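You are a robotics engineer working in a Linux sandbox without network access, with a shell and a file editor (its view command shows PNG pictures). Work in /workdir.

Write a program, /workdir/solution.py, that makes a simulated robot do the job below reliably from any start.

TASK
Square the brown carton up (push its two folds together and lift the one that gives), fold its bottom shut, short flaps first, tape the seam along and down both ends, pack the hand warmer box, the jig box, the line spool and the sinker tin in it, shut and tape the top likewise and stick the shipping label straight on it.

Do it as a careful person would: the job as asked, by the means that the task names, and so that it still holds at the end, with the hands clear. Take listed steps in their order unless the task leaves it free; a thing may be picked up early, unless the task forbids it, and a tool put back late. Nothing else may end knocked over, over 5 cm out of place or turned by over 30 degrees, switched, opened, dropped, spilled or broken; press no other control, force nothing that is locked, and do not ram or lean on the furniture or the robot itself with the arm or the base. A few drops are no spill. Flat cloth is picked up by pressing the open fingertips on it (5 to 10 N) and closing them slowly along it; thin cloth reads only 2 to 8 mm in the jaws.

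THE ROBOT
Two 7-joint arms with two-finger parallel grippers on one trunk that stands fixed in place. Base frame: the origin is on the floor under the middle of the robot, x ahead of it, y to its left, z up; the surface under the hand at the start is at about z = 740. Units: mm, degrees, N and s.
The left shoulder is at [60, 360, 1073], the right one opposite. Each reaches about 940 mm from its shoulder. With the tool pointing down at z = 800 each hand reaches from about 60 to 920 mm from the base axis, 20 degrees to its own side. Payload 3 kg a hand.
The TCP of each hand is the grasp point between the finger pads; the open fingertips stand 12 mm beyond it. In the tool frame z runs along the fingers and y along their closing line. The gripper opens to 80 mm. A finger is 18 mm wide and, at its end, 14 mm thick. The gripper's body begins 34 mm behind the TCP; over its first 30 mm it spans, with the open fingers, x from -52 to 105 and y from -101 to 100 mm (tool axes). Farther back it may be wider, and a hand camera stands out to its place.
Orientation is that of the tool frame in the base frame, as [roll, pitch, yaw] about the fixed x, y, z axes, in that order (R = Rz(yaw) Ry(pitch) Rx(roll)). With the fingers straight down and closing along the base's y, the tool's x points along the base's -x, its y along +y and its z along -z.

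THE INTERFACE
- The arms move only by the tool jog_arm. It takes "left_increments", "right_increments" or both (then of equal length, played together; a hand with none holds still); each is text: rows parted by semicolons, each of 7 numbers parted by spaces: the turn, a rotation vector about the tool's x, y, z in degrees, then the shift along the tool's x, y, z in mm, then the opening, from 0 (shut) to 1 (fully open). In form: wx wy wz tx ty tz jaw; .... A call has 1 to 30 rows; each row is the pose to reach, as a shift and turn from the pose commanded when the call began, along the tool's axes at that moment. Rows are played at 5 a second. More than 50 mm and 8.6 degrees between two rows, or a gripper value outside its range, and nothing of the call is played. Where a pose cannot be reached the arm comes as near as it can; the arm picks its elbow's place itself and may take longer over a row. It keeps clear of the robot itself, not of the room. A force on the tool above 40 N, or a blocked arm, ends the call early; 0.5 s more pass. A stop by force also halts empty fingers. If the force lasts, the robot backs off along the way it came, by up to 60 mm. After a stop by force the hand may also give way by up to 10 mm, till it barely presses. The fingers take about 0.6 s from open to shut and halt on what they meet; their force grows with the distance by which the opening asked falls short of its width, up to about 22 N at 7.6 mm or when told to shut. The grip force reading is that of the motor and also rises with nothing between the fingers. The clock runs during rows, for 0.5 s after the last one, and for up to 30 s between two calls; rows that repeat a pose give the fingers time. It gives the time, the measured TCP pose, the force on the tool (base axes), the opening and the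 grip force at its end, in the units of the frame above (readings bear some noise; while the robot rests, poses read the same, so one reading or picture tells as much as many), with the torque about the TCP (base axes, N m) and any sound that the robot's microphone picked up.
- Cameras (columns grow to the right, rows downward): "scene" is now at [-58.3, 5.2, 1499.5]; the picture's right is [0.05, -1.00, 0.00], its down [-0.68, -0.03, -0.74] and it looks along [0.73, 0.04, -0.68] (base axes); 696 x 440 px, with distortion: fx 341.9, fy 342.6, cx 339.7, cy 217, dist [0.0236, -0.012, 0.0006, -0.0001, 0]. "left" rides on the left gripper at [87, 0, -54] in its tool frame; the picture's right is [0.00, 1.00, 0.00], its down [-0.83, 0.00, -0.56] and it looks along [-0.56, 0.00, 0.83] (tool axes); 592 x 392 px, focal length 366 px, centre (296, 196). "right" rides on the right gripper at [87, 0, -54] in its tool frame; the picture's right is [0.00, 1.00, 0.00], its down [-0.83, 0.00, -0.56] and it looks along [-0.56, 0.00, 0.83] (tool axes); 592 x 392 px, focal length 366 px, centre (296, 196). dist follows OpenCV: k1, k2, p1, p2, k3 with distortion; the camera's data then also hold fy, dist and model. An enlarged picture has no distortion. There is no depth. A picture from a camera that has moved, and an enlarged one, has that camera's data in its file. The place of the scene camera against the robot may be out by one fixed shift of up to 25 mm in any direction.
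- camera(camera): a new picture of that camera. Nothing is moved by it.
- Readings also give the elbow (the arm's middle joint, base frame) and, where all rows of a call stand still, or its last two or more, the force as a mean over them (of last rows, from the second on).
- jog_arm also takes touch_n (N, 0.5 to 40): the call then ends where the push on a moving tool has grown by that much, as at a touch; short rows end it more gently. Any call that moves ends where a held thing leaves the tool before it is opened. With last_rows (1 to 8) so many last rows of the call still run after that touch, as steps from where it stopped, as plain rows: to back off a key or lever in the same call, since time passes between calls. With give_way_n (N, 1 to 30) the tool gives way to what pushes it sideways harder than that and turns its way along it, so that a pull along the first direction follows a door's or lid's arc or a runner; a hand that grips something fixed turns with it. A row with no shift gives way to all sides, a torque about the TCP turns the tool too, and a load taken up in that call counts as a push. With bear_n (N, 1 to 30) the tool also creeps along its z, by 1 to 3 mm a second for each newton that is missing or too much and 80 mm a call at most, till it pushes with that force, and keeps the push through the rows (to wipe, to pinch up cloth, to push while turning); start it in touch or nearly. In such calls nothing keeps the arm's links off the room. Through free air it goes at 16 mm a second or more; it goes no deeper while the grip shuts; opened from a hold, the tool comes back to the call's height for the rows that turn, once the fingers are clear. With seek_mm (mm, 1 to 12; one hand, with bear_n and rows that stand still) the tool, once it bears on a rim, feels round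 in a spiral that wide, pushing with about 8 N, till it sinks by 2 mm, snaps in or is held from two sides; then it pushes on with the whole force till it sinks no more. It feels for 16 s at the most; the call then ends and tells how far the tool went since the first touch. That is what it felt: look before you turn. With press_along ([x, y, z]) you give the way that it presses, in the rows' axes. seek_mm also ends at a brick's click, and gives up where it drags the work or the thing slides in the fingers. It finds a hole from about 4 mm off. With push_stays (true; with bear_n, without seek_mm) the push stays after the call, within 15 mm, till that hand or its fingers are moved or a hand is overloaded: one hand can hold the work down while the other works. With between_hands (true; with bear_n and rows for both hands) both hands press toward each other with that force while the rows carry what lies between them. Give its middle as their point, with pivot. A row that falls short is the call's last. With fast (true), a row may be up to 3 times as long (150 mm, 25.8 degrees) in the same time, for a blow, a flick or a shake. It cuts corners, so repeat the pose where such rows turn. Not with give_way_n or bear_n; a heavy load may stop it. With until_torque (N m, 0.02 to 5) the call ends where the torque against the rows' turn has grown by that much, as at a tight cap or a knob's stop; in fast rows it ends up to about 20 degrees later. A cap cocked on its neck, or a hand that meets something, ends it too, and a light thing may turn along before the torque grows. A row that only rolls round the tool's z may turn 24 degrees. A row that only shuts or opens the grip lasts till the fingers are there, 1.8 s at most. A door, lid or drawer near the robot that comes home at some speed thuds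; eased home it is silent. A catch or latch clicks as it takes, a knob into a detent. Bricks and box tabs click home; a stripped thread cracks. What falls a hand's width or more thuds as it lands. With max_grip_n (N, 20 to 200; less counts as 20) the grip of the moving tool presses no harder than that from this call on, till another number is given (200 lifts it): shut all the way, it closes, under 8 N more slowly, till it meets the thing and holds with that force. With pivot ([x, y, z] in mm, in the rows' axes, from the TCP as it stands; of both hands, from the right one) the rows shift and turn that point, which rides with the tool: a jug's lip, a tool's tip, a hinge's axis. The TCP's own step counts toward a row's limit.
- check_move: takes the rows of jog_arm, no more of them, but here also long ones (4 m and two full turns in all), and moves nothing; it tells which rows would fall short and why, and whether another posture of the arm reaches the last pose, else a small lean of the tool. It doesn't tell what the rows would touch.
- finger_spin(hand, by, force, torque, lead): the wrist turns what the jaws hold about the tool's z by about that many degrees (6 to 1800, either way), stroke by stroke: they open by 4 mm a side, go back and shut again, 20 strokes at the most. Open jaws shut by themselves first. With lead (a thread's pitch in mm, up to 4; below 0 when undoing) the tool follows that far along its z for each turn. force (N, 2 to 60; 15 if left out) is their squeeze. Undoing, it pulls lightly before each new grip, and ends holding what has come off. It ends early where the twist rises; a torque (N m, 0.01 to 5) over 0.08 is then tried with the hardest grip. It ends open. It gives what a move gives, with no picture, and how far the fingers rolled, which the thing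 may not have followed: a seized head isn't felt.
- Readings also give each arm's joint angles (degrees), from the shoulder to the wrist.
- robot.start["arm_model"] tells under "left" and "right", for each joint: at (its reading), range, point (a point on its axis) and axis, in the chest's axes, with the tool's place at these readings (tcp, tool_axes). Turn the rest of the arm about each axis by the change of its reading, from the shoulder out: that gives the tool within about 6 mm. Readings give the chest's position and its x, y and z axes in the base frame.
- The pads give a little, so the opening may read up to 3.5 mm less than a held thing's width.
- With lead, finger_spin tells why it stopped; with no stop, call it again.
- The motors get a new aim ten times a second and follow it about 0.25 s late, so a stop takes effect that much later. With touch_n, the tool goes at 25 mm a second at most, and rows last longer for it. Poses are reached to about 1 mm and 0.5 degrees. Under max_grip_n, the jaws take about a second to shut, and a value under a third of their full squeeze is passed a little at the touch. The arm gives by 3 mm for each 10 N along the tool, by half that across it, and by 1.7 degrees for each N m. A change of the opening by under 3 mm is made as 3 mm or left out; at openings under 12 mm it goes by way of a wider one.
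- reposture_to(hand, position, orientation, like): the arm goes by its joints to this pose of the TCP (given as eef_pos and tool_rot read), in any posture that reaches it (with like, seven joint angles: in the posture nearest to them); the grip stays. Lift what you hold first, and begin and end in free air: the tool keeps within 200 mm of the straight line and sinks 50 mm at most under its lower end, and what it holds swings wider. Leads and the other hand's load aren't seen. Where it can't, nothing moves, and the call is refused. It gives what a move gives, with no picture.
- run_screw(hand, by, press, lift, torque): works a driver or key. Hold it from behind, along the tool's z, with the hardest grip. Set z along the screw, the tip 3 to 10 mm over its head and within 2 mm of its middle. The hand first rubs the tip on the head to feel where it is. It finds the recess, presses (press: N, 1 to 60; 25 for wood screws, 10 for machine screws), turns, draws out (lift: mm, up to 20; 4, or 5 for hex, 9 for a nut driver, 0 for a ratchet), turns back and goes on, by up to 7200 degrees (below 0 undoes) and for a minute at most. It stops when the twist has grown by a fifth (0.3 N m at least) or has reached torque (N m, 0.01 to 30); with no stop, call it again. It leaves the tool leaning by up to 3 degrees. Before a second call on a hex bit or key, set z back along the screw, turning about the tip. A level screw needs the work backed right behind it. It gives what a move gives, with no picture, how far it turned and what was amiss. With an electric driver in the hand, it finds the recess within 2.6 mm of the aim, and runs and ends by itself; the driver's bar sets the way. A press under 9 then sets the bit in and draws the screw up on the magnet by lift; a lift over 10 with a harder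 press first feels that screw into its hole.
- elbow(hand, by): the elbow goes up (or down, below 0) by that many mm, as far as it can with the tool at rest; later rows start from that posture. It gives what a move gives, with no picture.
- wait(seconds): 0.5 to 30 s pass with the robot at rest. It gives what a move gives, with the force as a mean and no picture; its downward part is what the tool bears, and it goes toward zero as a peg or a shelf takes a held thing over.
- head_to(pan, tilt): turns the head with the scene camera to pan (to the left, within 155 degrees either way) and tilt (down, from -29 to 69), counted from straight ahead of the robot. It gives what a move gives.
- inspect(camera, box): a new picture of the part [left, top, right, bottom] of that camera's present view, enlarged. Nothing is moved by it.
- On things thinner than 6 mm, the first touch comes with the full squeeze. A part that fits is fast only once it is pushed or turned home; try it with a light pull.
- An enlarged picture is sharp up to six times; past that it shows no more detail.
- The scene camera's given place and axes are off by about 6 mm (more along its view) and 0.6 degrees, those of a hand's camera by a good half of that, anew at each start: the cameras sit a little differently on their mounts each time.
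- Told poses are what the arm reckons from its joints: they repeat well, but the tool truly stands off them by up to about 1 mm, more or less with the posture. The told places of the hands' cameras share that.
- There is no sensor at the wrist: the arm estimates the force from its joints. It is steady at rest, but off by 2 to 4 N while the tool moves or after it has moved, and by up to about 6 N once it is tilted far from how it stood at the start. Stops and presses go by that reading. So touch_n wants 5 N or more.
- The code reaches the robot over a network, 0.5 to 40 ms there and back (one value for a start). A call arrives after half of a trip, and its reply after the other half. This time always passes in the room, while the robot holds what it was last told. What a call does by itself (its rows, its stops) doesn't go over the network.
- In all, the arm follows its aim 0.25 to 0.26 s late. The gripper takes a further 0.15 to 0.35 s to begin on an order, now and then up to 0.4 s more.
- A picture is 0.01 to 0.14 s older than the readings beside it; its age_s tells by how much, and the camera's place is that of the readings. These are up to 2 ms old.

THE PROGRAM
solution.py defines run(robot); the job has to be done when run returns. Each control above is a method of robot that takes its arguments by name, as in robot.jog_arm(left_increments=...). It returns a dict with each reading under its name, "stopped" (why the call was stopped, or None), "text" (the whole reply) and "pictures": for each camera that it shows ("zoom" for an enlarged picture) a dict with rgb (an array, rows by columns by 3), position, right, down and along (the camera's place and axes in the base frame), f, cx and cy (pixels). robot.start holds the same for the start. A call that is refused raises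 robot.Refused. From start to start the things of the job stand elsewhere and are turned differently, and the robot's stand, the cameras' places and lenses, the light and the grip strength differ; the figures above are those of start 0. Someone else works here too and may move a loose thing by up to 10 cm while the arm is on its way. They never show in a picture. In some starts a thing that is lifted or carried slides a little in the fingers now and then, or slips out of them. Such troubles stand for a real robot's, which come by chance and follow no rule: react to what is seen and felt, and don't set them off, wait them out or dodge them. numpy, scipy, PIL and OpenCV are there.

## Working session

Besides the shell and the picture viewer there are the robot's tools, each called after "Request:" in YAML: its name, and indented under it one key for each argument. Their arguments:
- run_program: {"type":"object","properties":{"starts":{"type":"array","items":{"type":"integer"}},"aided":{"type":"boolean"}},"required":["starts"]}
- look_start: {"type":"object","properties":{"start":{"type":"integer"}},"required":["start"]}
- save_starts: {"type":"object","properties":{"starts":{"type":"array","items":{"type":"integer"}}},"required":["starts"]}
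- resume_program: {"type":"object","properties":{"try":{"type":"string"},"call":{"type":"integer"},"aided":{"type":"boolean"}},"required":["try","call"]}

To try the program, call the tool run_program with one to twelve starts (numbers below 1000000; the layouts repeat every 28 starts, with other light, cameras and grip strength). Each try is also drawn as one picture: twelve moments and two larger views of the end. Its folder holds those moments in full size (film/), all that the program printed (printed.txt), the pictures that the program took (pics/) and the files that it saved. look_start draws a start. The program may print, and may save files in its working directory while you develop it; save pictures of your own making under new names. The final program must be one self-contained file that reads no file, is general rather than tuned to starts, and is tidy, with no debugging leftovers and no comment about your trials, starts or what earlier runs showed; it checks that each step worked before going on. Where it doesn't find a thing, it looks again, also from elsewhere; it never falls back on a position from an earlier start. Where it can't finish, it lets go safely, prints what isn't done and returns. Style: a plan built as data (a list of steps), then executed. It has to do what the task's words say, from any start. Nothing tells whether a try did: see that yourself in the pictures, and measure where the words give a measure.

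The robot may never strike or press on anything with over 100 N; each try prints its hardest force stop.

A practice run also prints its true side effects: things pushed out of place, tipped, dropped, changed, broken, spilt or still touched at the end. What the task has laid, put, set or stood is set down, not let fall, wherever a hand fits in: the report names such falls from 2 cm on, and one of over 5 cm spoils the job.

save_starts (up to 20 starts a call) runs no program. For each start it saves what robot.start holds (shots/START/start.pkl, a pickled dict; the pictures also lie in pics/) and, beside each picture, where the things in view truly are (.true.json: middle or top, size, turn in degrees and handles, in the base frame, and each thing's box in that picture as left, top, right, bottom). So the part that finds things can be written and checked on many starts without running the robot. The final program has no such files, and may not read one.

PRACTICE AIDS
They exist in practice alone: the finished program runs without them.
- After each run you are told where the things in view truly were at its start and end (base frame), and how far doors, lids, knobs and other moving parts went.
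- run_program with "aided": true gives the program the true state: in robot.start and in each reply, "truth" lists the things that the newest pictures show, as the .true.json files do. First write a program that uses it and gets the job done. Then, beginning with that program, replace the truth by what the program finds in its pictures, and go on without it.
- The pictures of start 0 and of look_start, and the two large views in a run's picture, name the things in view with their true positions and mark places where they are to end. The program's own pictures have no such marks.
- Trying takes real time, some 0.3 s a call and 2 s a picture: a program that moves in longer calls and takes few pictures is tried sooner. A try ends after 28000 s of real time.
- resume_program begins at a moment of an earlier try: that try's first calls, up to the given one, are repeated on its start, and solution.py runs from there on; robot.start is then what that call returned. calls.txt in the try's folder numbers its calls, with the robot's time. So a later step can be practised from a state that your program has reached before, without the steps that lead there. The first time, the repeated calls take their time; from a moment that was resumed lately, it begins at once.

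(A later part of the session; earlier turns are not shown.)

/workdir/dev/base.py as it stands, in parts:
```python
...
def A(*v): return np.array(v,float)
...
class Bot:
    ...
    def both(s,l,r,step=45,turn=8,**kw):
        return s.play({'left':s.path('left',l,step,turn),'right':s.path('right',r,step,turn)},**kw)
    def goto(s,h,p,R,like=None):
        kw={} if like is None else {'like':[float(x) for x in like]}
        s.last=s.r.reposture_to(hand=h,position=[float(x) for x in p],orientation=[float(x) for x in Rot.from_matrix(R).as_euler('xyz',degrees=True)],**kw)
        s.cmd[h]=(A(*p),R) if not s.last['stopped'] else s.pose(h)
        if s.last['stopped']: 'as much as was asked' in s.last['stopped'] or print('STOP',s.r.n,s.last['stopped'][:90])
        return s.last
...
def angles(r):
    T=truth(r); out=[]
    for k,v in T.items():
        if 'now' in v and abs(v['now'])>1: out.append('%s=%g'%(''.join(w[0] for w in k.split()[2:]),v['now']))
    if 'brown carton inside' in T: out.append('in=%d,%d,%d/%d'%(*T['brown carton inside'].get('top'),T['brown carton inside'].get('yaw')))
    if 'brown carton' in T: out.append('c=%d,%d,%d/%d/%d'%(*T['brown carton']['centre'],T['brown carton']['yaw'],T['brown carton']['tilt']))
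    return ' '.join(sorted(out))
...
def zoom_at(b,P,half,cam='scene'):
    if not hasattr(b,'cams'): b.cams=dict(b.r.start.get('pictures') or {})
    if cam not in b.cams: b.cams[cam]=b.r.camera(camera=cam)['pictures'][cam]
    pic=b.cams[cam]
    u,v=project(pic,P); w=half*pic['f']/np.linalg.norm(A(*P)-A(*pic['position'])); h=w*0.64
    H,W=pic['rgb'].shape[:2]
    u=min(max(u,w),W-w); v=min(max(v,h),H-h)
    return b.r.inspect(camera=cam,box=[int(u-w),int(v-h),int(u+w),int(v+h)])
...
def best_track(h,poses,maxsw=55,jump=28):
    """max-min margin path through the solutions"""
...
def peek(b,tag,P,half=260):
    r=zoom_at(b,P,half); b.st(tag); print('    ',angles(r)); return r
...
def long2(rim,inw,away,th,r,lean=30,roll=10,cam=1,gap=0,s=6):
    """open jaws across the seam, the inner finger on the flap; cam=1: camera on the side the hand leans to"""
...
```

```bash
cd /workdir; ls; ls dev; ls runs 2>/dev/null | tail -5; cat dev/base.py
```

```text
dev
ksearch.py
mont.py
pics
runs
shots
solution.py
start0
tab.py
util.py
a1.py
a2.py
b1.py
base.py
c1.py
c2.py
c3.py
d1.py
d2.py
e1.py
k1.py
k2.py
look1.py
look2.py
look3.py
027_start6
028_start6
029_start6
030_start6
031_start6
import numpy as np, math, pickle, warnings
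warnings.filterwarnings('ignore')
from scipy.spatial.transform import Rotation as Rot
import cv2
def A(*v): return np.array(v,float)
def unit(v):
    v=np.asarray(v,float); return v/np.linalg.norm(v)
def rot(axis,deg): return Rot.from_rotvec(unit(axis)*math.radians(deg)).as_matrix()
def frame(z,y=None,x=None):
    z=unit(z)
    if y is not None:
        y=np.asarray(y,float); y=unit(y-z*(y@z)); x=np.cross(y,z)
    else:
        x=np.asarray(x,float); x=unit(x-z*(x@z)); y=np.cross(z,x)
    return np.column_stack([x,y,z])
X,Y,Z=np.eye(3)
DOWN=frame([0,0,-1],[0,1,0])
def ang(R0,R1): return math.degrees(np.linalg.norm(Rot.from_matrix(R0.T@R1).as_rotvec()))
class Kin:
    def __init__(s,start,h):
        m=start['arm_model'][h]; C=A(*start['chest position'])
        s.at=A(*m['at']); s.rng=np.array(m['range'],float); s.pt=np.array(m['point'])+C
        s.ax=np.array([unit(a) for a in m['axis']]); s.tcp=A(*m['tcp'])+C; s.R=Rot.from_matrix(np.array(m['tool_axes']).T).as_matrix()
    def fk(s,q):
        Rs=Rot.from_rotvec(s.ax*np.radians(q-s.at)[:,None]).as_matrix()
        R=np.eye(3); t=np.zeros(3); P=[];W=[]
        for i in range(7):
            P.append(R@s.pt[i]+t); W.append(R@s.ax[i])
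            t=t+R@(s.pt[i]-Rs[i]@s.pt[i]); R=R@Rs[i]
        return R@s.tcp+t,R@s.R,np.array(P),np.array(W)
    def ik(s,p,R,q,iters=60,margin=3,null=0.0):
        q=np.array(q,float); lo=s.rng[:,0]+margin; hi=s.rng[:,1]-margin
        for it in range(iters):
            p0,R0,P,W=s.fk(q)
            e=np.r_[(p-p0)/300,Rot.from_matrix(R@R0.T).as_rotvec()]
            if np.abs(e).max()<5e-4 and (not null or it>15): break
            J=np.vstack([np.cross(W,p0-P).T/300,W.T]); w=np.ones(7)
            for _ in range(3):
                Jw=J*w; Pi=Jw.T@np.linalg.inv(Jw@Jw.T+1e-3*np.eye(6)); dq=np.degrees(Pi@e)
                bad=((q+dq<lo)&(dq<0))|((q+dq>hi)&(dq>0))
                if not bad.any(): break
                w[bad]=0.02
            if null:
                u=(2*q-lo-hi)/(hi-lo); dq-=null*(np.eye(7)-Pi@Jw)@(u**5)*20
            q=np.clip(q+dq*min(1,15/max(np.abs(dq).max(),1e-9)),lo,hi)
        p0,R0,_,_=s.fk(q)
        return q,np.linalg.norm(p-p0)+5*ang(R0,R)
class Log:
    STD=('time','left_','right_','left joints','right joints','chest','head pan')
    def __init__(s,robot):
        s._r=robot; s.start=robot.start; s.Refused=robot.Refused; s.f=open('log.txt','w'); s.n=0
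    def __getattr__(s,k):
        fn=getattr(s._r,k)
        def call(**kw):
            r=fn(**kw); s.n+=1
            f=lambda v,k=1:','.join('%.0f'%(x*k) for x in v)
            st=' '.join('%s %s F%s T%s g%.0f/%.0f'%(h[0].upper(),f(r[h+'_eef_pos']),f(r[h+'_contact_force']),f(r[h+'_wrist_torque'],100),r[h+'_finger_gap'],r[h+'_grasp_force']) for h in ('left','right')) if 'left_eef_pos' in r else ''
            s.f.write('%d %s %s | %s | %s\n'%(s.n,k,{a:(v.count(';')+1 if 'incr' in a else v) for a,v in kw.items()},st,' / '.join(l for l in r['text'].split('\n') if not l.startswith(s.STD)))); s.f.flush()
            return r
        return call
class Bot:
    def __init__(s,robot):
        robot=Log(robot)
        s.r=robot; s.last=robot.start; s.cmd={}; s.jaw={}
        s.kin={h:Kin(robot.start,h) for h in ('left','right')} if 'arm_model' in robot.start else None
        for h in ('left','right'):
            s.cmd[h]=s.pose(h); s.jaw[h]=min(1,s.last[h+'_finger_gap']/80)
    def pose(s,h):
        return A(*s.last[h+'_eef_pos']),Rot.from_euler('xyz',s.last[h+'_tool_rot'],degrees=True).as_matrix()
    def path(s,h,wps,step=45,turn=8):
        p,R=s.cmd[h]; j=s.jaw[h]; out=[]
        for w in wps:
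            p1=p if w[0] is None else A(*w[0]); R1=R if len(w)<2 or w[1] is None else w[1]; j=j if len(w)<3 or w[2] is None else w[2]
            rv=Rot.from_matrix(R.T@R1).as_rotvec()
            n=max(1,math.ceil(np.linalg.norm(p1-p)/step),math.ceil(math.degrees(np.linalg.norm(rv))/turn))
            for i in range(1,n+1): out.append((p+(p1-p)*i/n,R@Rot.from_rotvec(rv*i/n).as_matrix(),j))
            p,R=p1,R1
        return out
    def play(s,rows,**kw):
        n=max(len(v) for v in rows.values())
        rows={h:v+[v[-1]]*(n-len(v)) for h,v in rows.items()}
        for i in range(0,n,30):
            args={}
            for h,v in rows.items():
                p0,R0=s.cmd[h]
                args[h+'_increments']='; '.join(' '.join('%.3f'%x for x in [*np.degrees(Rot.from_matrix(R0.T@R).as_rotvec()),*(R0.T@(p-p0)),j]) for p,R,j in v[i:i+30])
            s.last=s.r.jog_arm(**args,**kw)
            for h,v in rows.items():
                p,R,j=v[i:i+30][-1]; s.cmd[h]=(p,R); s.jaw[h]=j
                pm,Rm=s.pose(h)
                if not s.last['stopped'] and (np.linalg.norm(pm-p)>8+0.6*np.linalg.norm(s.last[h+'_contact_force']) or ang(R,Rm)>4+2*np.linalg.norm(s.last[h+'_wrist_torque'])):
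                    print('SHORT',h,p.round(),pm.round(),round(ang(R,Rm),1),s.last[h+'_joint angles'],s.last['text'][:0]); s.cmd[h]=(pm,Rm)
            if s.last['stopped']:
                'as much as was asked' in s.last['stopped'] or print('STOP',s.r.n,s.last['stopped'][:90])
                for h in (rows if 'as much as was asked' in s.last['stopped'] else s.cmd): s.cmd[h]=s.pose(h)
                break
        return s.last
    def move(s,h,*wps,step=45,turn=8,**kw):
        return s.play({h:s.path(h,wps,step,turn)},**kw)
    def both(s,l,r,step=45,turn=8,**kw):
        return s.play({'left':s.path('left',l,step,turn),'right':s.path('right',r,step,turn)},**kw)
    def goto(s,h,p,R,like=None):
        kw={} if like is None else {'like':[float(x) for x in like]}
        s.last=s.r.reposture_to(hand=h,position=[float(x) for x in p],orientation=[float(x) for x in Rot.from_matrix(R).as_euler('xyz',degrees=True)],**kw)
        s.cmd[h]=(A(*p),R) if not s.last['stopped'] else s.pose(h)
        if s.last['stopped']: 'as much as was asked' in s.last['stopped'] or print('STOP',s.r.n,s.last['stopped'][:90])
        return s.last
    def st(s,tag=''):
        r=s.last
        f=lambda v,k=1:','.join('%.0f'%(x*k) for x in v)
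        print(tag,'t%.0f'%r['time'],*['%s %s F%s T%s g%.0f/%.0f'%(h[0].upper(),f(r[h+'_eef_pos']),f(r[h+'_contact_force']),f(r[h+'_wrist_torque'],100),r[h+'_finger_gap'],r[h+'_grasp_force']) for h in ('left','right')],*[l for l in r['text'].split('\n') if 'sound' in l or 'hear' in l])
def truth(r):
    t=r['truth']; t=t['things'] if isinstance(t,dict) else t
    return {x['name']:x for x in t}
def angles(r):
    T=truth(r); out=[]
    for k,v in T.items():
        if 'now' in v and abs(v['now'])>1: out.append('%s=%g'%(''.join(w[0] for w in k.split()[2:]),v['now']))
    if 'brown carton inside' in T: out.append('in=%d,%d,%d/%d'%(*T['brown carton inside'].get('top'),T['brown carton inside'].get('yaw')))
    if 'brown carton' in T: out.append('c=%d,%d,%d/%d/%d'%(*T['brown carton']['centre'],T['brown carton']['yaw'],T['brown carton']['tilt']))
    return ' '.join(sorted(out))
CAM_P=A(87,0,-54); CAM_R=np.column_stack([A(0,1,0),unit([-0.8272,0,-0.562]),unit([-0.562,0,0.8272])])
def cam_pose(target,dist,along,right):
    z=unit(along); x=A(*right); x=unit(x-z*(x@z)); y=np.cross(z,x)
    R=np.column_stack([x,y,z])@CAM_R.T
    return A(*target)-z*dist-R@CAM_P,R
def project(pic,P):
    d=np.asarray(P,float)-A(*pic['position']); z=d@A(*pic['along']); x=d@A(*pic['right'])/z; y=d@A(*pic['down'])/z
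    if pic.get('dist') is not None:
        k1,k2,p1,p2,k3=pic['dist']; r2=x*x+y*y; k=1+k1*r2+k2*r2*r2+k3*r2**3
        x,y=x*k+2*p1*x*y+p2*(r2+2*x*x),y*k+p1*(r2+2*y*y)+2*p2*x*y
    return np.stack([pic['cx']+pic['f']*x,pic['cy']+pic.get('fy',pic['f'])*y],-1)
def zoom_at(b,P,half,cam='scene'):
    if not hasattr(b,'cams'): b.cams=dict(b.r.start.get('pictures') or {})
    if cam not in b.cams: b.cams[cam]=b.r.camera(camera=cam)['pictures'][cam]
    pic=b.cams[cam]
    u,v=project(pic,P); w=half*pic['f']/np.linalg.norm(A(*P)-A(*pic['position'])); h=w*0.64
    H,W=pic['rgb'].shape[:2]
    u=min(max(u,w),W-w); v=min(max(v,h),H-h)
    return b.r.inspect(camera=cam,box=[int(u-w),int(v-h),int(u+w),int(v+h)])
def sd(a): return math.sin(math.radians(a))
def cd(a): return math.cos(math.radians(a))

def gun_truth(r):
    T=truth(r)
    return {k:v for k,v in T['blue tape gun'].items() if k not in ('name','box')} if 'blue tape gun' in T else None
ROLLER=A(141.5,-50.5,0)
def gunR(phi,n,t):
    """gun axes for surface normal n (into the surface) and travel t"""
    x=n*cd(phi)+t*sd(phi); z=np.cross(t,n)
    return np.column_stack([x,np.cross(z,x),z])
LIM=np.array([[-164,164],[-99,99],[-164,164],[6,174],[-164,164],[-33,179],[-209,119]],float)
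def _r(axis,a):
    return Rot.from_rotvec(np.outer(a,axis)).as_matrix()
def postures(h,p,R,stepq=2):
    """all joint solutions (degrees), their margin and elbow swivel"""
    side=1 if h=='right' else -1
    S=A(60,-360*side,1073)
    q7=np.radians(np.arange(-209,119.1,stepq))*side
    R6=R@_r(Z,-q7); d=p-R6@A(-88,0,207)-S
    a,b=math.hypot(82.5,316),math.hypot(82.5,384)
    c=((d*d).sum(1)-a*a-b*b)/(2*a*b); ok=np.abs(c)<1
    q7,R6,d,c=q7[ok],R6[ok],d[ok],c[ok]
    q4=np.arccos(c)+math.atan2(82.5,316)+math.atan2(82.5,384)
    vx=82.5*np.cos(q4)-316*np.sin(q4)-82.5; vz=82.5*np.sin(q4)+316*np.cos(q4)+384
    v6=np.einsum('nji,nj->ni',R6,d); s5=-v6[:,1]/vx; ok=np.abs(s5)<1
    if not ok.any(): return np.zeros((0,7)),np.zeros(0),np.zeros(0)
    two=lambda v:np.concatenate([v[ok],v[ok]])
    q5=np.arcsin(s5[ok]); q5=np.r_[q5,np.pi-q5]
    q7,R6,d,q4,vx,vz,v6=map(two,(q7,R6,d,q4,vx,vz,v6))
    q6=np.arctan2(vx*np.cos(q5),vz)-np.arctan2(v6[:,0],v6[:,2])
    R3=R6@_r(Y,-q6)@_r(Z,-q5)@_r(Y,-q4)
    q2=np.arccos(np.clip(R3[:,2,2],-1,1)); q1=np.arctan2(R3[:,1,2],R3[:,0,2]); q3=np.arctan2(R3[:,2,1],-R3[:,2,0])
    back=np.abs(q1)>np.pi/2
    q1=q1+np.pi*back; q3=q3+np.pi*back; q2=np.where(back,-q2,q2)
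    w=lambda v:(v+np.pi)%(2*np.pi)-np.pi
    q=np.degrees(np.column_stack([w(q1)*side,q2,w(q3)*side,q4,w(q5)*side,w(q6),q7*side]))
    m=np.minimum(q-LIM[:,0],LIM[:,1]-q); m[:,3]=np.minimum(m[:,3],q[:,3]-27)
    u=d/np.linalg.norm(d,axis=1)[:,None]; e=R3@A(82.5,0,316); e-=u*(e*u).sum(1)[:,None]
    up=Z-u*u[:,2:]; sw=np.degrees(np.arctan2((np.cross(up,e)*u).sum(1),(up*e).sum(1)))*side
    return q,m.min(1),sw
def comfort(h,p,R,maxsw=55):
    q,m,sw=postures(h,p,R)
    if not len(q): return -99,None,0
    sc=np.minimum(m,(maxsw+25-np.abs(sw))*0.7)-0.02*np.abs(sw); i=sc.argmax()
    return sc[i],q[i],sw[i]
def best_track(h,poses,maxsw=55,jump=28):
    """max-min margin path through the solutions"""
    prev=None; hist=[]
    for p,R in poses:
        q,m,sw=postures(h,p,R,2)
        if not len(q): return -99,[]
        sc=np.minimum(m,(maxsw+25-np.abs(sw))*0.7)
        k=sc>-15
        if not k.any(): return -50,[]
        q,sc,sw=q[k],sc[k],sw[k]
        if prev is None: val=sc; src=None
        else:
            D=np.abs(q[:,None,3:]-prev[0][None,:,3:]).max(2); D=np.maximum(D,np.abs(sw[:,None]-prev[2][None]))
            V=np.where(D<jump,prev[1][None]-0.002*D,-40); src=V.argmax(1); val=np.minimum(V.max(1),sc)
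        prev=(q,val,sw); hist.append((q,sw,src))
    i=prev[1].argmax(); best=prev[1][i]; out=[]
    for q,sw,src in hist[::-1]:
        out.append(np.r_[q[i],sw[i]])
        if src is not None: i=src[i]
    return best,np.array(out[::-1])

def peek(b,tag,P,half=260):
    r=zoom_at(b,P,half); b.st(tag); print('    ',angles(r)); return r
def squeeze_pose(o,n,w,half,beta=10,jaw=1):
    """hand whose open fingertips press along n on the wall that stands half from o; w: the way it points within the wall"""
    R=frame(n*cd(beta)+w*sd(beta),x=n*sd(beta)-w*cd(beta))
    return (o-n*half-R@A(9,0,12),R,jaw)
def turn(b,o0,u0,o1,u1,t0,t1,off,gap=0.4):
    """off: grip point in (forward, up) at the start"""
    def poses(s,half,lift=0):
        u=unit(u0+(u1-u0)*s); f=np.cross(u,Z); t=t0+(t1-t0)*s; R=rot(u,t0-t)
        g=o0+(o1-o0)*s+R@(f*off[0]+Z*off[1])+Z*lift; w=-Z*cd(t)+f*sd(t)
        return squeeze_pose(g,-u,w,half,jaw=gap),squeeze_pose(g,u,w,half,jaw=gap)
    def go(*ps,**kw): b.both([p[0] for p in ps],[p[1] for p in ps],**kw)
    seq=[poses(0,135,120),poses(0,130)]+[poses(s,100,30) for s in np.linspace(0,1,7)]+[poses(1,130)]
    for i,h in enumerate(('left','right')):
        m,qs=best_track(h,[p[i][:2] for p in seq]); print(h,round(m),qs[0].round())
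        b.move(h,(None,None,gap)); b.goto(h,*seq[0][i][:2],like=qs[0][:7])
    go(poses(0,130)); go(poses(0,110),step=8); go(poses(0,98),step=3); b.st('squeezed')
    go(poses(0,98,15),step=8); peek(b,'lifted',o1)
    go(*[poses(s,98,15+45*math.sin(math.pi*s)) for s in np.linspace(0,1,14)[1:]]); peek(b,'turned',o1)
    go(poses(1,98,0),step=4); b.st('down')
    go(poses(1,115),step=5); go(poses(1,150,30),poses(1,160,150))
    return peek(b,'free',o1)

def short_pose(rim,inw,th,r,lean,side,gap=0):
    """rim: middle of the opening at the short creases; inw: inward direction; the inner open finger bears on the flap"""
    z=inw*sd(lean)-Z*cd(lean); yin=inw*cd(lean)+Z*sd(lean)
    R=frame(z,y=yin*side)
    e=inw*sd(th)+Z*cd(th); n=-inw*cd(th)+Z*sd(th)
    k=float(np.clip(0.5-(yin@n)*2.5,0,1))
    corners=[yin*40+z*12,yin*54+z*12]
    mid=corners[0]+(corners[1]-corners[0])*k
    low=min(c@n for c in corners)
    p=rim-inw*100+e*(r-mid@e)+n*(3.5+gap-low)
    return (p,R,1)
def short_flaps(b,rim,u,top=145,hold=2,look=True):
    def at(th,gap=0,up=0):
        r=np.interp(th,[0,90,145],[44,42,42]); lean=np.interp(th,[0,60,100,145],[20,25,22,6])
        out=[short_pose(rim+Z*up,-u,th,r,lean,-1,gap),short_pose(rim+Z*up,u,th,r,lean,1,gap)]
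        return out
    def go(*ps,**kw): b.both([p[0] for p in ps],[p[1] for p in ps],**kw)
    for i,h in enumerate(('left','right')):
        seq=[at(0,25,70)[i]]+[at(t)[i] for t in (0,45,90,145)]
        m,qs=best_track(h,[p[:2] for p in seq]); print(h,round(m),qs[0].round())
        b.move(h,(None,None,1)); b.goto(h,*seq[0][:2],like=qs[0][:7])
    go(at(0,15)); 
    for a0,a1 in ((-8,45),(45,90),(90,top)):
        go(*[at(t) for t in np.linspace(a0,a1,9)[1:]])
        if look: peek(b,a1,rim,200)
    b.last=b.r.wait(seconds=hold)
    go(*[at(t) for t in np.linspace(top,75,8)[1:]],at(75,20,70))
    return peek(b,'free',rim,200)

def long_pose(rim,inw,away,th,r,lean=32,gap=0,side=12):
    """shut fingers on the long flap; away: the way along the seam that the hand leans"""
    z=unit(inw*sd(lean)-Z*cd(lean)); z=z*cd(side)-away*sd(side)
    R=frame(z,x=-(inw*cd(lean)+Z*sd(lean)))
    e=inw*sd(th)+Z*cd(th); n=-inw*cd(th)+Z*sd(th)
    cs=[R@A(x,y,12) for x in (-9,9) for y in (-14,14)]
    low=min(c@n for c in cs); k=float(np.clip((R[:,0]@n)*-3,-1,1)); mid=R@A(9*k,0,12)
    p=rim+Z*4-inw*75+e*(r-mid@e)+n*(3.5+gap-low)+away*(-(mid@away)-10)
    return (p,R,0)
def long_at(rim,u,th,gap=0,up=0):
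    f=np.cross(u,Z); r=np.interp(th,[0,90],[54,48])
    return [long_pose(rim+Z*up,f,u,th,r,gap=gap),long_pose(rim+Z*up,-f,-u,th,r,gap=gap)]

def boxpts(lo,hi,d=14):
    g=np.stack(np.meshgrid(*[np.linspace(a,b,max(2,int((b-a)/d)+2)) for a,b in zip(lo,hi)],indexing='ij'),-1).reshape(-1,3)
    return g[((g==lo)|(g==hi)).any(1)]
def hand_boxes(jaw):
    j=40*jaw
    return [((-9,j,-6),(9,j+14,12)),((-9,-j-14,-6),(9,-j,12)),((-10,j,-34),(10,j+25,-6)),((-10,-j-25,-34),(10,-j,-6)),((-20,-101,-108),(20,101,-34)),((-52,-17,-82),(-20,17,-44)),((20,-15,-82),(105,15,-48)),((-44,-44,-215),(44,44,-108))]
def hand_pts(p,R,jaw): return p+np.vstack([boxpts(lo,hi) for lo,hi in hand_boxes(jaw)])@R.T
def hand_gap(a,b):
    P=(hand_pts(*a)-b[0])@b[1]
    return min(np.linalg.norm(np.maximum(0,np.maximum(A(*lo)-P,P-A(*hi))),axis=1).min() for lo,hi in hand_boxes(b[2]))
def long2(rim,inw,away,th,r,lean=30,roll=10,cam=1,gap=0,s=6):
    """open jaws across the seam, the inner finger on the flap; cam=1: camera on the side the hand leans to"""
    z=inw*sd(roll)-Z*cd(roll); yin=inw*cd(roll)+Z*sd(roll)
    x=(away*cd(lean)+z*sd(lean))*cam; z=z*cd(lean)-away*sd(lean)
    R=frame(z,x=x); sy=np.sign(R[:,1]@yin)
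    e=inw*sd(th)+Z*cd(th); n=-inw*cd(th)+Z*sd(th)
    cs=[R@A(x,y*sy,12) for x in (-9,9) for y in (40,54)]
    low=min(c@n for c in cs); k=float(np.clip(0.5-(yin@n)*2.5,0,1)); mid=R@A(0,(40+14*k)*sy,12)
    p=rim+Z*4-inw*75+e*(r-mid@e)+n*(3.5+gap-low)+away*(s-mid@away)
    return (p,R,1)
```

```bash
cd /workdir; cat dev/d1.py; echo ------; cat dev/d2.py; echo ------; cat dev/c1.py; echo -----; cat util.py; cat mont.py
```

```text
def square(b,c,ex,ey):
    def left(tl,dy=0,dz=0):
        R=frame(-Z*cd(tl)-ey*sd(tl),x=ey)
        return (c+ey*(102+dy)+Z*(4+dz+18*(sd(tl)-sd(12)))-R@A(-9,0,12),R,0.75)
    RR=frame(-Z*cd(10)+ey*sd(10),y=ey)
    pR=c-ey*(250+8)+Z*9.2-RR@A(0,-40,12)
    b.both([left(12,8,80)],[(pR+Z*80,RR,1)])
    b.both([left(12,6,15)],[(pR+Z*15,RR,1)])
    b.both([left(12,6)],[(pR,RR,1)],step=6)
    b.move('left',left(12))
    b.move('right',(pR+ey*25,),touch_n=6,step=4)
    p0=b.cmd['right'][0]+ey*9
    def arc(th):
        slide=np.interp(th,[15,30,55,75,90,150],[0,4,7,12,14,14])
        return p0+ey*150*(1-cd(th))+Z*(150*sd(th)-slide)
    b.move('right',(p0,))
    for a0,a1 in [(0,12),(12,55),(55,105)]:
        aa=np.linspace(a0,a1,9)[1:]
        b.both([left(np.interp(a,[30,70],[12,25]),max(0,a-78)*1.3,max(0,a-95)*3) for a in aa],[(arc(a),) for a in aa])
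        peek(b,a1,c+Z*70)
    b.move('left',left(25,150,200))
    b.move('right',*[(arc(a),) for a in np.linspace(105,138,6)]); peek(b,'lim',c+Z*70)
    b.last=b.r.wait(seconds=25); peek(b,'held',c+Z*70)
    b.move('right',*[(arc(a),) for a in np.linspace(138,80,10)])
    b.move('right',(b.cmd['right'][0]-ey*10+Z*50,))
    return peek(b,'free',c+Z*70)
def turn(b,o0,u0,o1,u1,t0,t1,off,gap=0.5):
    """off: grip point in (forward, up) at the start"""
    def poses(s,half,lift=0):
        u=unit(u0+(u1-u0)*s); f=np.cross(u,Z); t=t0+(t1-t0)*s; R=rot(u,t0-t)
        g=o0+(o1-o0)*s+R@(f*off[0]+Z*off[1])+Z*lift; w=-Z*cd(t)+f*sd(t)
        return squeeze_pose(g,-u,w,half,jaw=gap),squeeze_pose(g,u,w,half,jaw=gap)
    def go(*ps,**kw): b.both([p[0] for p in ps],[p[1] for p in ps],**kw)
    seq=[poses(0,130,120),poses(0,130)]+[poses(s,100,30) for s in np.linspace(0,1,7)]+[poses(1,130)]
    for i,h in enumerate(('left','right')):
        m,qs=best_track(h,[p[i][:2] for p in seq]); print(h,m,qs[0].round())
        b.move(h,(None,None,gap)); b.goto(h,*seq[0][i][:2],like=qs[0][:7])
    go(poses(0,130)); go(poses(0,110),step=8); go(poses(0,100),step=3); b.st('squeezed')
    go(poses(0,100,15),step=8)
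    go(*[poses(s,100,15+45*math.sin(math.pi*s)) for s in np.linspace(0,1,14)[1:]]); peek(b,'turned',o1)
    go(poses(1,100,0),step=4); b.st('down')
    go(poses(1,115),step=5); go(poses(1,150,30),poses(1,160,150))
    return peek(b,'free',o1)
def run(robot):
    b=Bot(robot)
    ex,ey=X,Y; c=A(700,-125,740)
    r=square(b,c,ex,ey); T=truth(r)
    o=c+A(0,-9,78)
    turn(b,o,ey,A(640,-100,867),Y,38,-52,(0,20))
------
def run(robot):
    b=Bot(robot); rim=A(642,-112,913); u=Y
    at=lambda *a,**k:long_at(rim,u,*a,**k)
    def go(*ps,**kw): b.both([p[0] for p in ps],[p[1] for p in ps],**kw)
    b.both([(b.cmd['left'][0]+A(0,120,60),None,0)],[(b.cmd['right'][0]+A(0,-120,60),None,0)])
    for i,h in enumerate(('left','right')):
        seq=[at(0,25,70)[i]]+[at(t)[i] for t in (0,45,90)]
        m,qs=best_track(h,[p[:2] for p in seq]); print(h,round(m),qs[0].round())
        b.goto(h,*seq[0][:2],like=qs[0][:7])
    go(at(0,15))
    for a0,a1 in ((-8,25),(25,60),(60,98)):
        go(*[at(t) for t in np.linspace(a0,a1,9)[1:]]); peek(b,a1,rim,200)
    for hold in (0,30,60):
        for k in range(hold//30): b.r.wait(seconds=30)
        go(*[at(t) for t in np.linspace(98,15,9)[1:]]); print(hold,angles(zoom_at(b,rim,200)))
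        if hold<60: go(*[at(t) for t in np.linspace(15,98,9)[1:]])
------
def run(robot):
    b=Bot(robot); robot=b.r
    g=A(661,-571,769); Rg=rot(Z,15)
    tilt=0
    Tg=A(-45,-16,-4); Rt=frame([sd(tilt),0,-cd(tilt)],y=Y)   # tool in gun frame
    def tool(o,R): return o+R@Tg,R@Rt
    def at_roller(p,R): return tool(p-R@ROLLER,R)
    def peek(tag,half=200):
        p,R=b.pose('right'); r=zoom_at(b,p+R@Rt.T@A(150,0,0),half); b.st(tag); print('   ',gun_truth(r),'exp',(p-R@Rt.T@Tg).round())
    p,R=tool(g,Rg)
    b.both([([500,300,1000],)],[(p+Z*80,R,0.6)]); b.move('right',(p,),step=15)
    b.move('right',(None,None,0),(None,),(None,),(None,),(None,))
    b.move('right',(p+Z*100,),step=15)
    b.move('right',(p+Z*250,))
    t=rot(Z,165)@X
    P0=A(680,-290,765)
    poses=[at_roller(P0+Z*80,gunR(0,-Z,t)),at_roller(P0,gunR(0,-Z,t)),at_roller(P0+t*80,gunR(0,-Z,t)),at_roller(P0+t*160,gunR(0,-Z,t)),at_roller(P0+t*160,gunR(20,-Z,t))]
    m,qs=best_track('right',poses); print(m,qs.round())
    b.goto('right',*poses[0],like=qs[0][:7]); print(b.last['right_joint angles'])
    peek('vert')
    b.move('left',([577,-140,850],frame(-Z-0.5*Y,x=Y),0)); b.move('left',([577,-150,770],),step=20); b.move('left',([577,-150,750],),touch_n=8,step=5); b.move('left',(b.cmd['left'][0]-Z*5,))
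    b.move('right',at_roller(P0+Z*15,gunR(0,-Z,t)),step=15)
    b.move('right',at_roller(P0-Z*15,gunR(0,-Z,t)),touch_n=6,step=5)
    b.move('right',(b.cmd['right'][0]-Z*3,)); peek('press',120)
    for k in range(3):
        b.move('right',(b.cmd['right'][0]+t*30,),step=8); peek('drawn',120)
    b.move('right',(b.cmd['right'][0]+t*10+Z*20,),step=8); peek('up',120)
-----
import json,sys,numpy as np,cv2
sys.path.insert(0,'/workdir/dev')
from base import *
from PIL import Image
def load(p):
    p=p[:-4] if p.endswith('.png') else p
    d=json.load(open(p+'.json')); d['rgb']=np.array(Image.open(p+'.png').convert('RGB')); return d
def ortho(pic,o,ex,ey,xr,yr,s=3,grid=20):
    xs=np.arange(xr[0],xr[1],1/s); ys=np.arange(yr[1],yr[0],-1/s)
    P=A(*o)+xs[None,:,None]*A(*ex)+ys[:,None,None]*A(*ey)
    uv=project(pic,P).astype(np.float32)-0.5
    im=cv2.remap(pic['rgb'],uv[...,0],uv[...,1],cv2.INTER_CUBIC)
    if grid:
        ov=im.copy()
        for x in range(int(np.ceil(xr[0]/grid))*grid,xr[1],grid):
            u=int((x-xr[0])*s); cv2.line(ov,(u,0),(u,im.shape[0]),(255,0,0) if x==0 else (255,255,0),1); cv2.putText(im,str(x),(u+1,10),0,0.35,(255,255,255),1); cv2.putText(ov,str(x),(u+1,10),0,0.35,(255,255,255),1)
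        for y in range(int(np.ceil(yr[0]/grid))*grid,yr[1],grid):
            v=int((yr[1]-y)*s); cv2.line(ov,(0,v),(im.shape[1],v),(255,0,0) if y==0 else (255,255,0),1); cv2.putText(im,str(y),(1,v-1),0,0.35,(255,255,255),1); cv2.putText(ov,str(y),(1,v-1),0,0.35,(255,255,255),1)
        im=cv2.addWeighted(im,0.65,ov,0.35,0)
    return im
def stack(ims,path,horiz=True):
    if horiz:
        h=max(i.shape[0] for i in ims); W=np.hstack([np.pad(i,((0,h-i.shape[0]),(0,4),(0,0))) for i in ims])
    else:
        w=max(i.shape[1] for i in ims); W=np.vstack([np.pad(i,((0,4),(0,w-i.shape[1]),(0,0))) for i in ims])
    if path: Image.fromarray(W).save(path)
    return W
def ray(pic,u,v):
    return A(*pic['position']),unit(A(*pic['along'])+A(*pic['right'])*(u-pic['cx'])/pic['f']+A(*pic['down'])*(v-pic['cy'])/pic.get('fy',pic['f']))
def tri(*obs):
    M=np.zeros((3,3)); b=np.zeros(3)
    for pic,u,v in obs:
        o,d=ray(pic,u,v); Q=np.eye(3)-np.outer(d,d); M+=Q; b+=Q@o
    return np.linalg.solve(M,b)
import sys,glob,os
from PIL import Image,ImageDraw
# usage: mont.py out cols scale files...
out,cols,sc=sys.argv[1],int(sys.argv[2]),float(sys.argv[3]); fs=sys.argv[4:]
ims=[Image.open(f).convert('RGB') for f in fs]
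ims=[i.resize((int(i.width*sc),int(i.height*sc)),Image.LANCZOS) for i in ims]
w=max(i.width for i in ims); h=max(i.height for i in ims)
W=Image.new('RGB',(w*cols,h*((len(ims)+cols-1)//cols)))
for k,(i,f) in enumerate(zip(ims,fs)):
    d=ImageDraw.Draw(i); d.rectangle([0,0,130,12],fill='black'); d.text((1,0),os.path.basename(f),fill='yellow')
    W.paste(i,(k%cols*w,k//cols*h))
W.save(out)
```

View /workdir/start0/pics/000_scene.png

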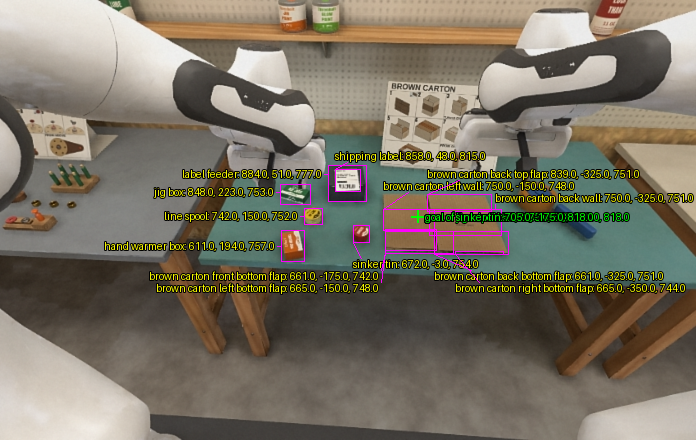

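```bash
cd /workdir; ls runs/030_start6 runs/030_start6/pics | head -40; tail -5 runs/030_start6/calls.txt | cut -c1-200; cat runs/030_start6/printed.txt | cut -c1-220; cat tab.py
```

```text
runs/030_start6:
calls.txt
film
film.png
log.txt
pics
printed.txt
solution.py

runs/030_start6/pics:
046_zoom.json
046_zoom.png
055_scene.json
055_scene.png
056_zoom.json
056_zoom.png
058_zoom.json
058_zoom.png
060_zoom.json
060_zoom.png
064_zoom.json
064_zoom.png
47 84.4 s jog_arm
48 84.4 s inspect
49 86.9 s wait
50 89.2 s jog_arm
51 89.2 s inspect
left 55 [ 22.  18.   0. 105.  24.  52.   7.   0.]
right 54 [  2.   8.  -0. 117.  24.  56. -11.  -0.]
45 t80 L 646,17,936 F0,7,2 T-31,-1,14 g79/0 R 639,-241,936 F1,-5,2 T17,9,-6 g79/0
     bw=91.3 c=566,-110,866/-91/90 fbf=1.2 in=642,-111,911/-91 lbf=40.7 ltf=1.1 lw=88.7 rbf=40.5 rw=88.7
90 t82 L 645,-12,915 F-1,6,4 T-46,-18,21 g79/0 R 639,-212,915 F0,-1,3 T4,18,-4 g80/0
     bw=91.4 c=565,-110,866/-90/90 fbf=1.2 in=642,-111,911/-90 lbf=84.1 ltf=1.1 lw=88.6 rbf=84.4 rw=88.6
145 t84 L 644,0,891 F1,-3,2 T-25,-6,3 g80/2 R 638,-224,890 F-0,5,2 T-13,-9,2 g80/1
     bw=91.6 c=565,-110,866/-90/90 fbf=1.2 in=641,-110,911/-90 lbf=137.1 ltf=1.1 lw=88.4 rbf=137.2 rw=88.4
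free t89 L 643,-4,1011 F-1,1,-2 T-25,-27,17 g79/0 R 638,-220,1010 F1,1,-0 T-15,16,-9 g80/0
     bw=91.8 c=565,-110,866/-90/90 fbf=1.2 in=642,-110,911/-90 lbf=77.4 ltf=1.1 lw=88.2 rbf=77.5 rw=88.2
import json,pickle,sys
names=['brown carton','brown carton inside','blue tape gun','label feeder','shipping label','hand warmer box','jig box','line spool','sinker tin']
allk={}
for s in range(28):
    T={}
    for c in ['scene','right','left']:
        try: d=json.load(open(f'shots/{s}/pics/000_{c}.true.json'))
        except: continue
        for t in d['things']: T[t['name']]=t
    allk[s]=T
seen=set()
for s,T in allk.items(): seen|=set(T)
print(seen)
for n in sorted(seen):
    if 'flap' in n or 'wall' in n: continue
    print(n)
    for s,T in allk.items():
        if n in T:
            t=T[n]; print('  ',s,t.get('centre',t.get('top')),t.get('size'),t.get('yaw'),t.get('handles',''))
```

```bash
cd /workdir; cat dev/k2.py | head -80; cat runs/031_start6/printed.txt | cut -c1-200 | head
```

```text
import sys; sys.path.insert(0,'/workdir/dev')
from base import *
rim=A(600,-100,913)
for lean,roll,cam in [(30,10,1),(30,20,1),(25,20,1),(30,10,-1),(40,10,-1),(40,20,-1)]:
    gs=[hand_gap(long2(rim,-X,Y,th,np.interp(th,[0,90],[56,48]),lean,roll,cam,s=3),long2(rim,X,-Y,th,np.interp(th,[0,90],[56,48]),lean,roll,cam,s=3)) for th in (45,70,95)]
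    print(lean,roll,cam,np.round(gs))
    for Wx in (550,650):
      out=[]
      for a in (90,105,120):
        u=rot(Z,a)@X; f=np.cross(u,Z); rim2=A(Wx,-100,913)
        for far in (1,-1):
            ms=[best_track(h,[long2(rim2+Z*up,f*sg,u*aw,th,52,lean,roll,cam,gap)[:2] for th,gap,up in ((0,20,40),(0,0,0),(45,0,0),(90,0,0))])[0] for h,sg,aw in (('left',-far,1),('right',far,-1))]
            out.append('%d%s %3.0f %3.0f |'%(a,'LF' if far>0 else 'RF',*ms))
      print('   ',Wx,*out)
left 47 [ 71.  12. -26. 119. -25.  21.  65.  -5.]
Traceback (most recent call last):
  File "solution.py", line 280, in run
    m,qs=best_track(h,[p[:2] for p in seq]); print(h,round(m),qs[0].round())
                                                              ~~^^^
IndexError: list index out of range
```

```bash
cd /workdir; cat > dev/d3.py <<'EOF'
def run(robot):
    b=Bot(robot); rim=A(642,-110,913); u=Y; f=np.cross(u,Z)
    def at(th,gap=0,up=0):
        r=np.interp(th,[0,90],[56,50])
        return [long2(rim+Z*up,f,u,th,r,30,10,1,gap,s=8),long2(rim+Z*up,-f,-u,th,r,30,10,1,gap,s=8)]
    def go(*ps,**kw): b.both([p[0] for p in ps],[p[1] for p in ps],**kw)
    b.both([(b.cmd['left'][0]+A(0,120,60),None,1)],[(b.cmd['right'][0]+A(0,-120,60),None,1)])
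    for i,h in enumerate(('left','right')):
        seq=[at(0,25,70)[i]]+[at(t)[i] for t in (0,45,90)]
        m,qs=best_track(h,[p[:2] for p in seq]); print(h,round(m),qs[0].round())
        b.goto(h,*seq[0][:2],like=qs[0][:7])
    go(at(0,15))
    for a0,a1 in ((-8,25),(25,60),(60,94)):
        go(*[at(t) for t in np.linspace(a0,a1,9)[1:]]); peek(b,a1,rim,200)
    for hold in (0,30,90):
        for k in range(hold//30): b.r.wait(seconds=30)
        go(*[at(t) for t in np.linspace(94,10,9)[1:]]); print(hold,angles(zoom_at(b,rim,200)))
        go(*[at(t) for t in np.linspace(10,94,9)[1:]])
    peek(b,'end',rim,200)
EOF
cat dev/base.py dev/d3.py > solution.py
```

```text
(no output)
```

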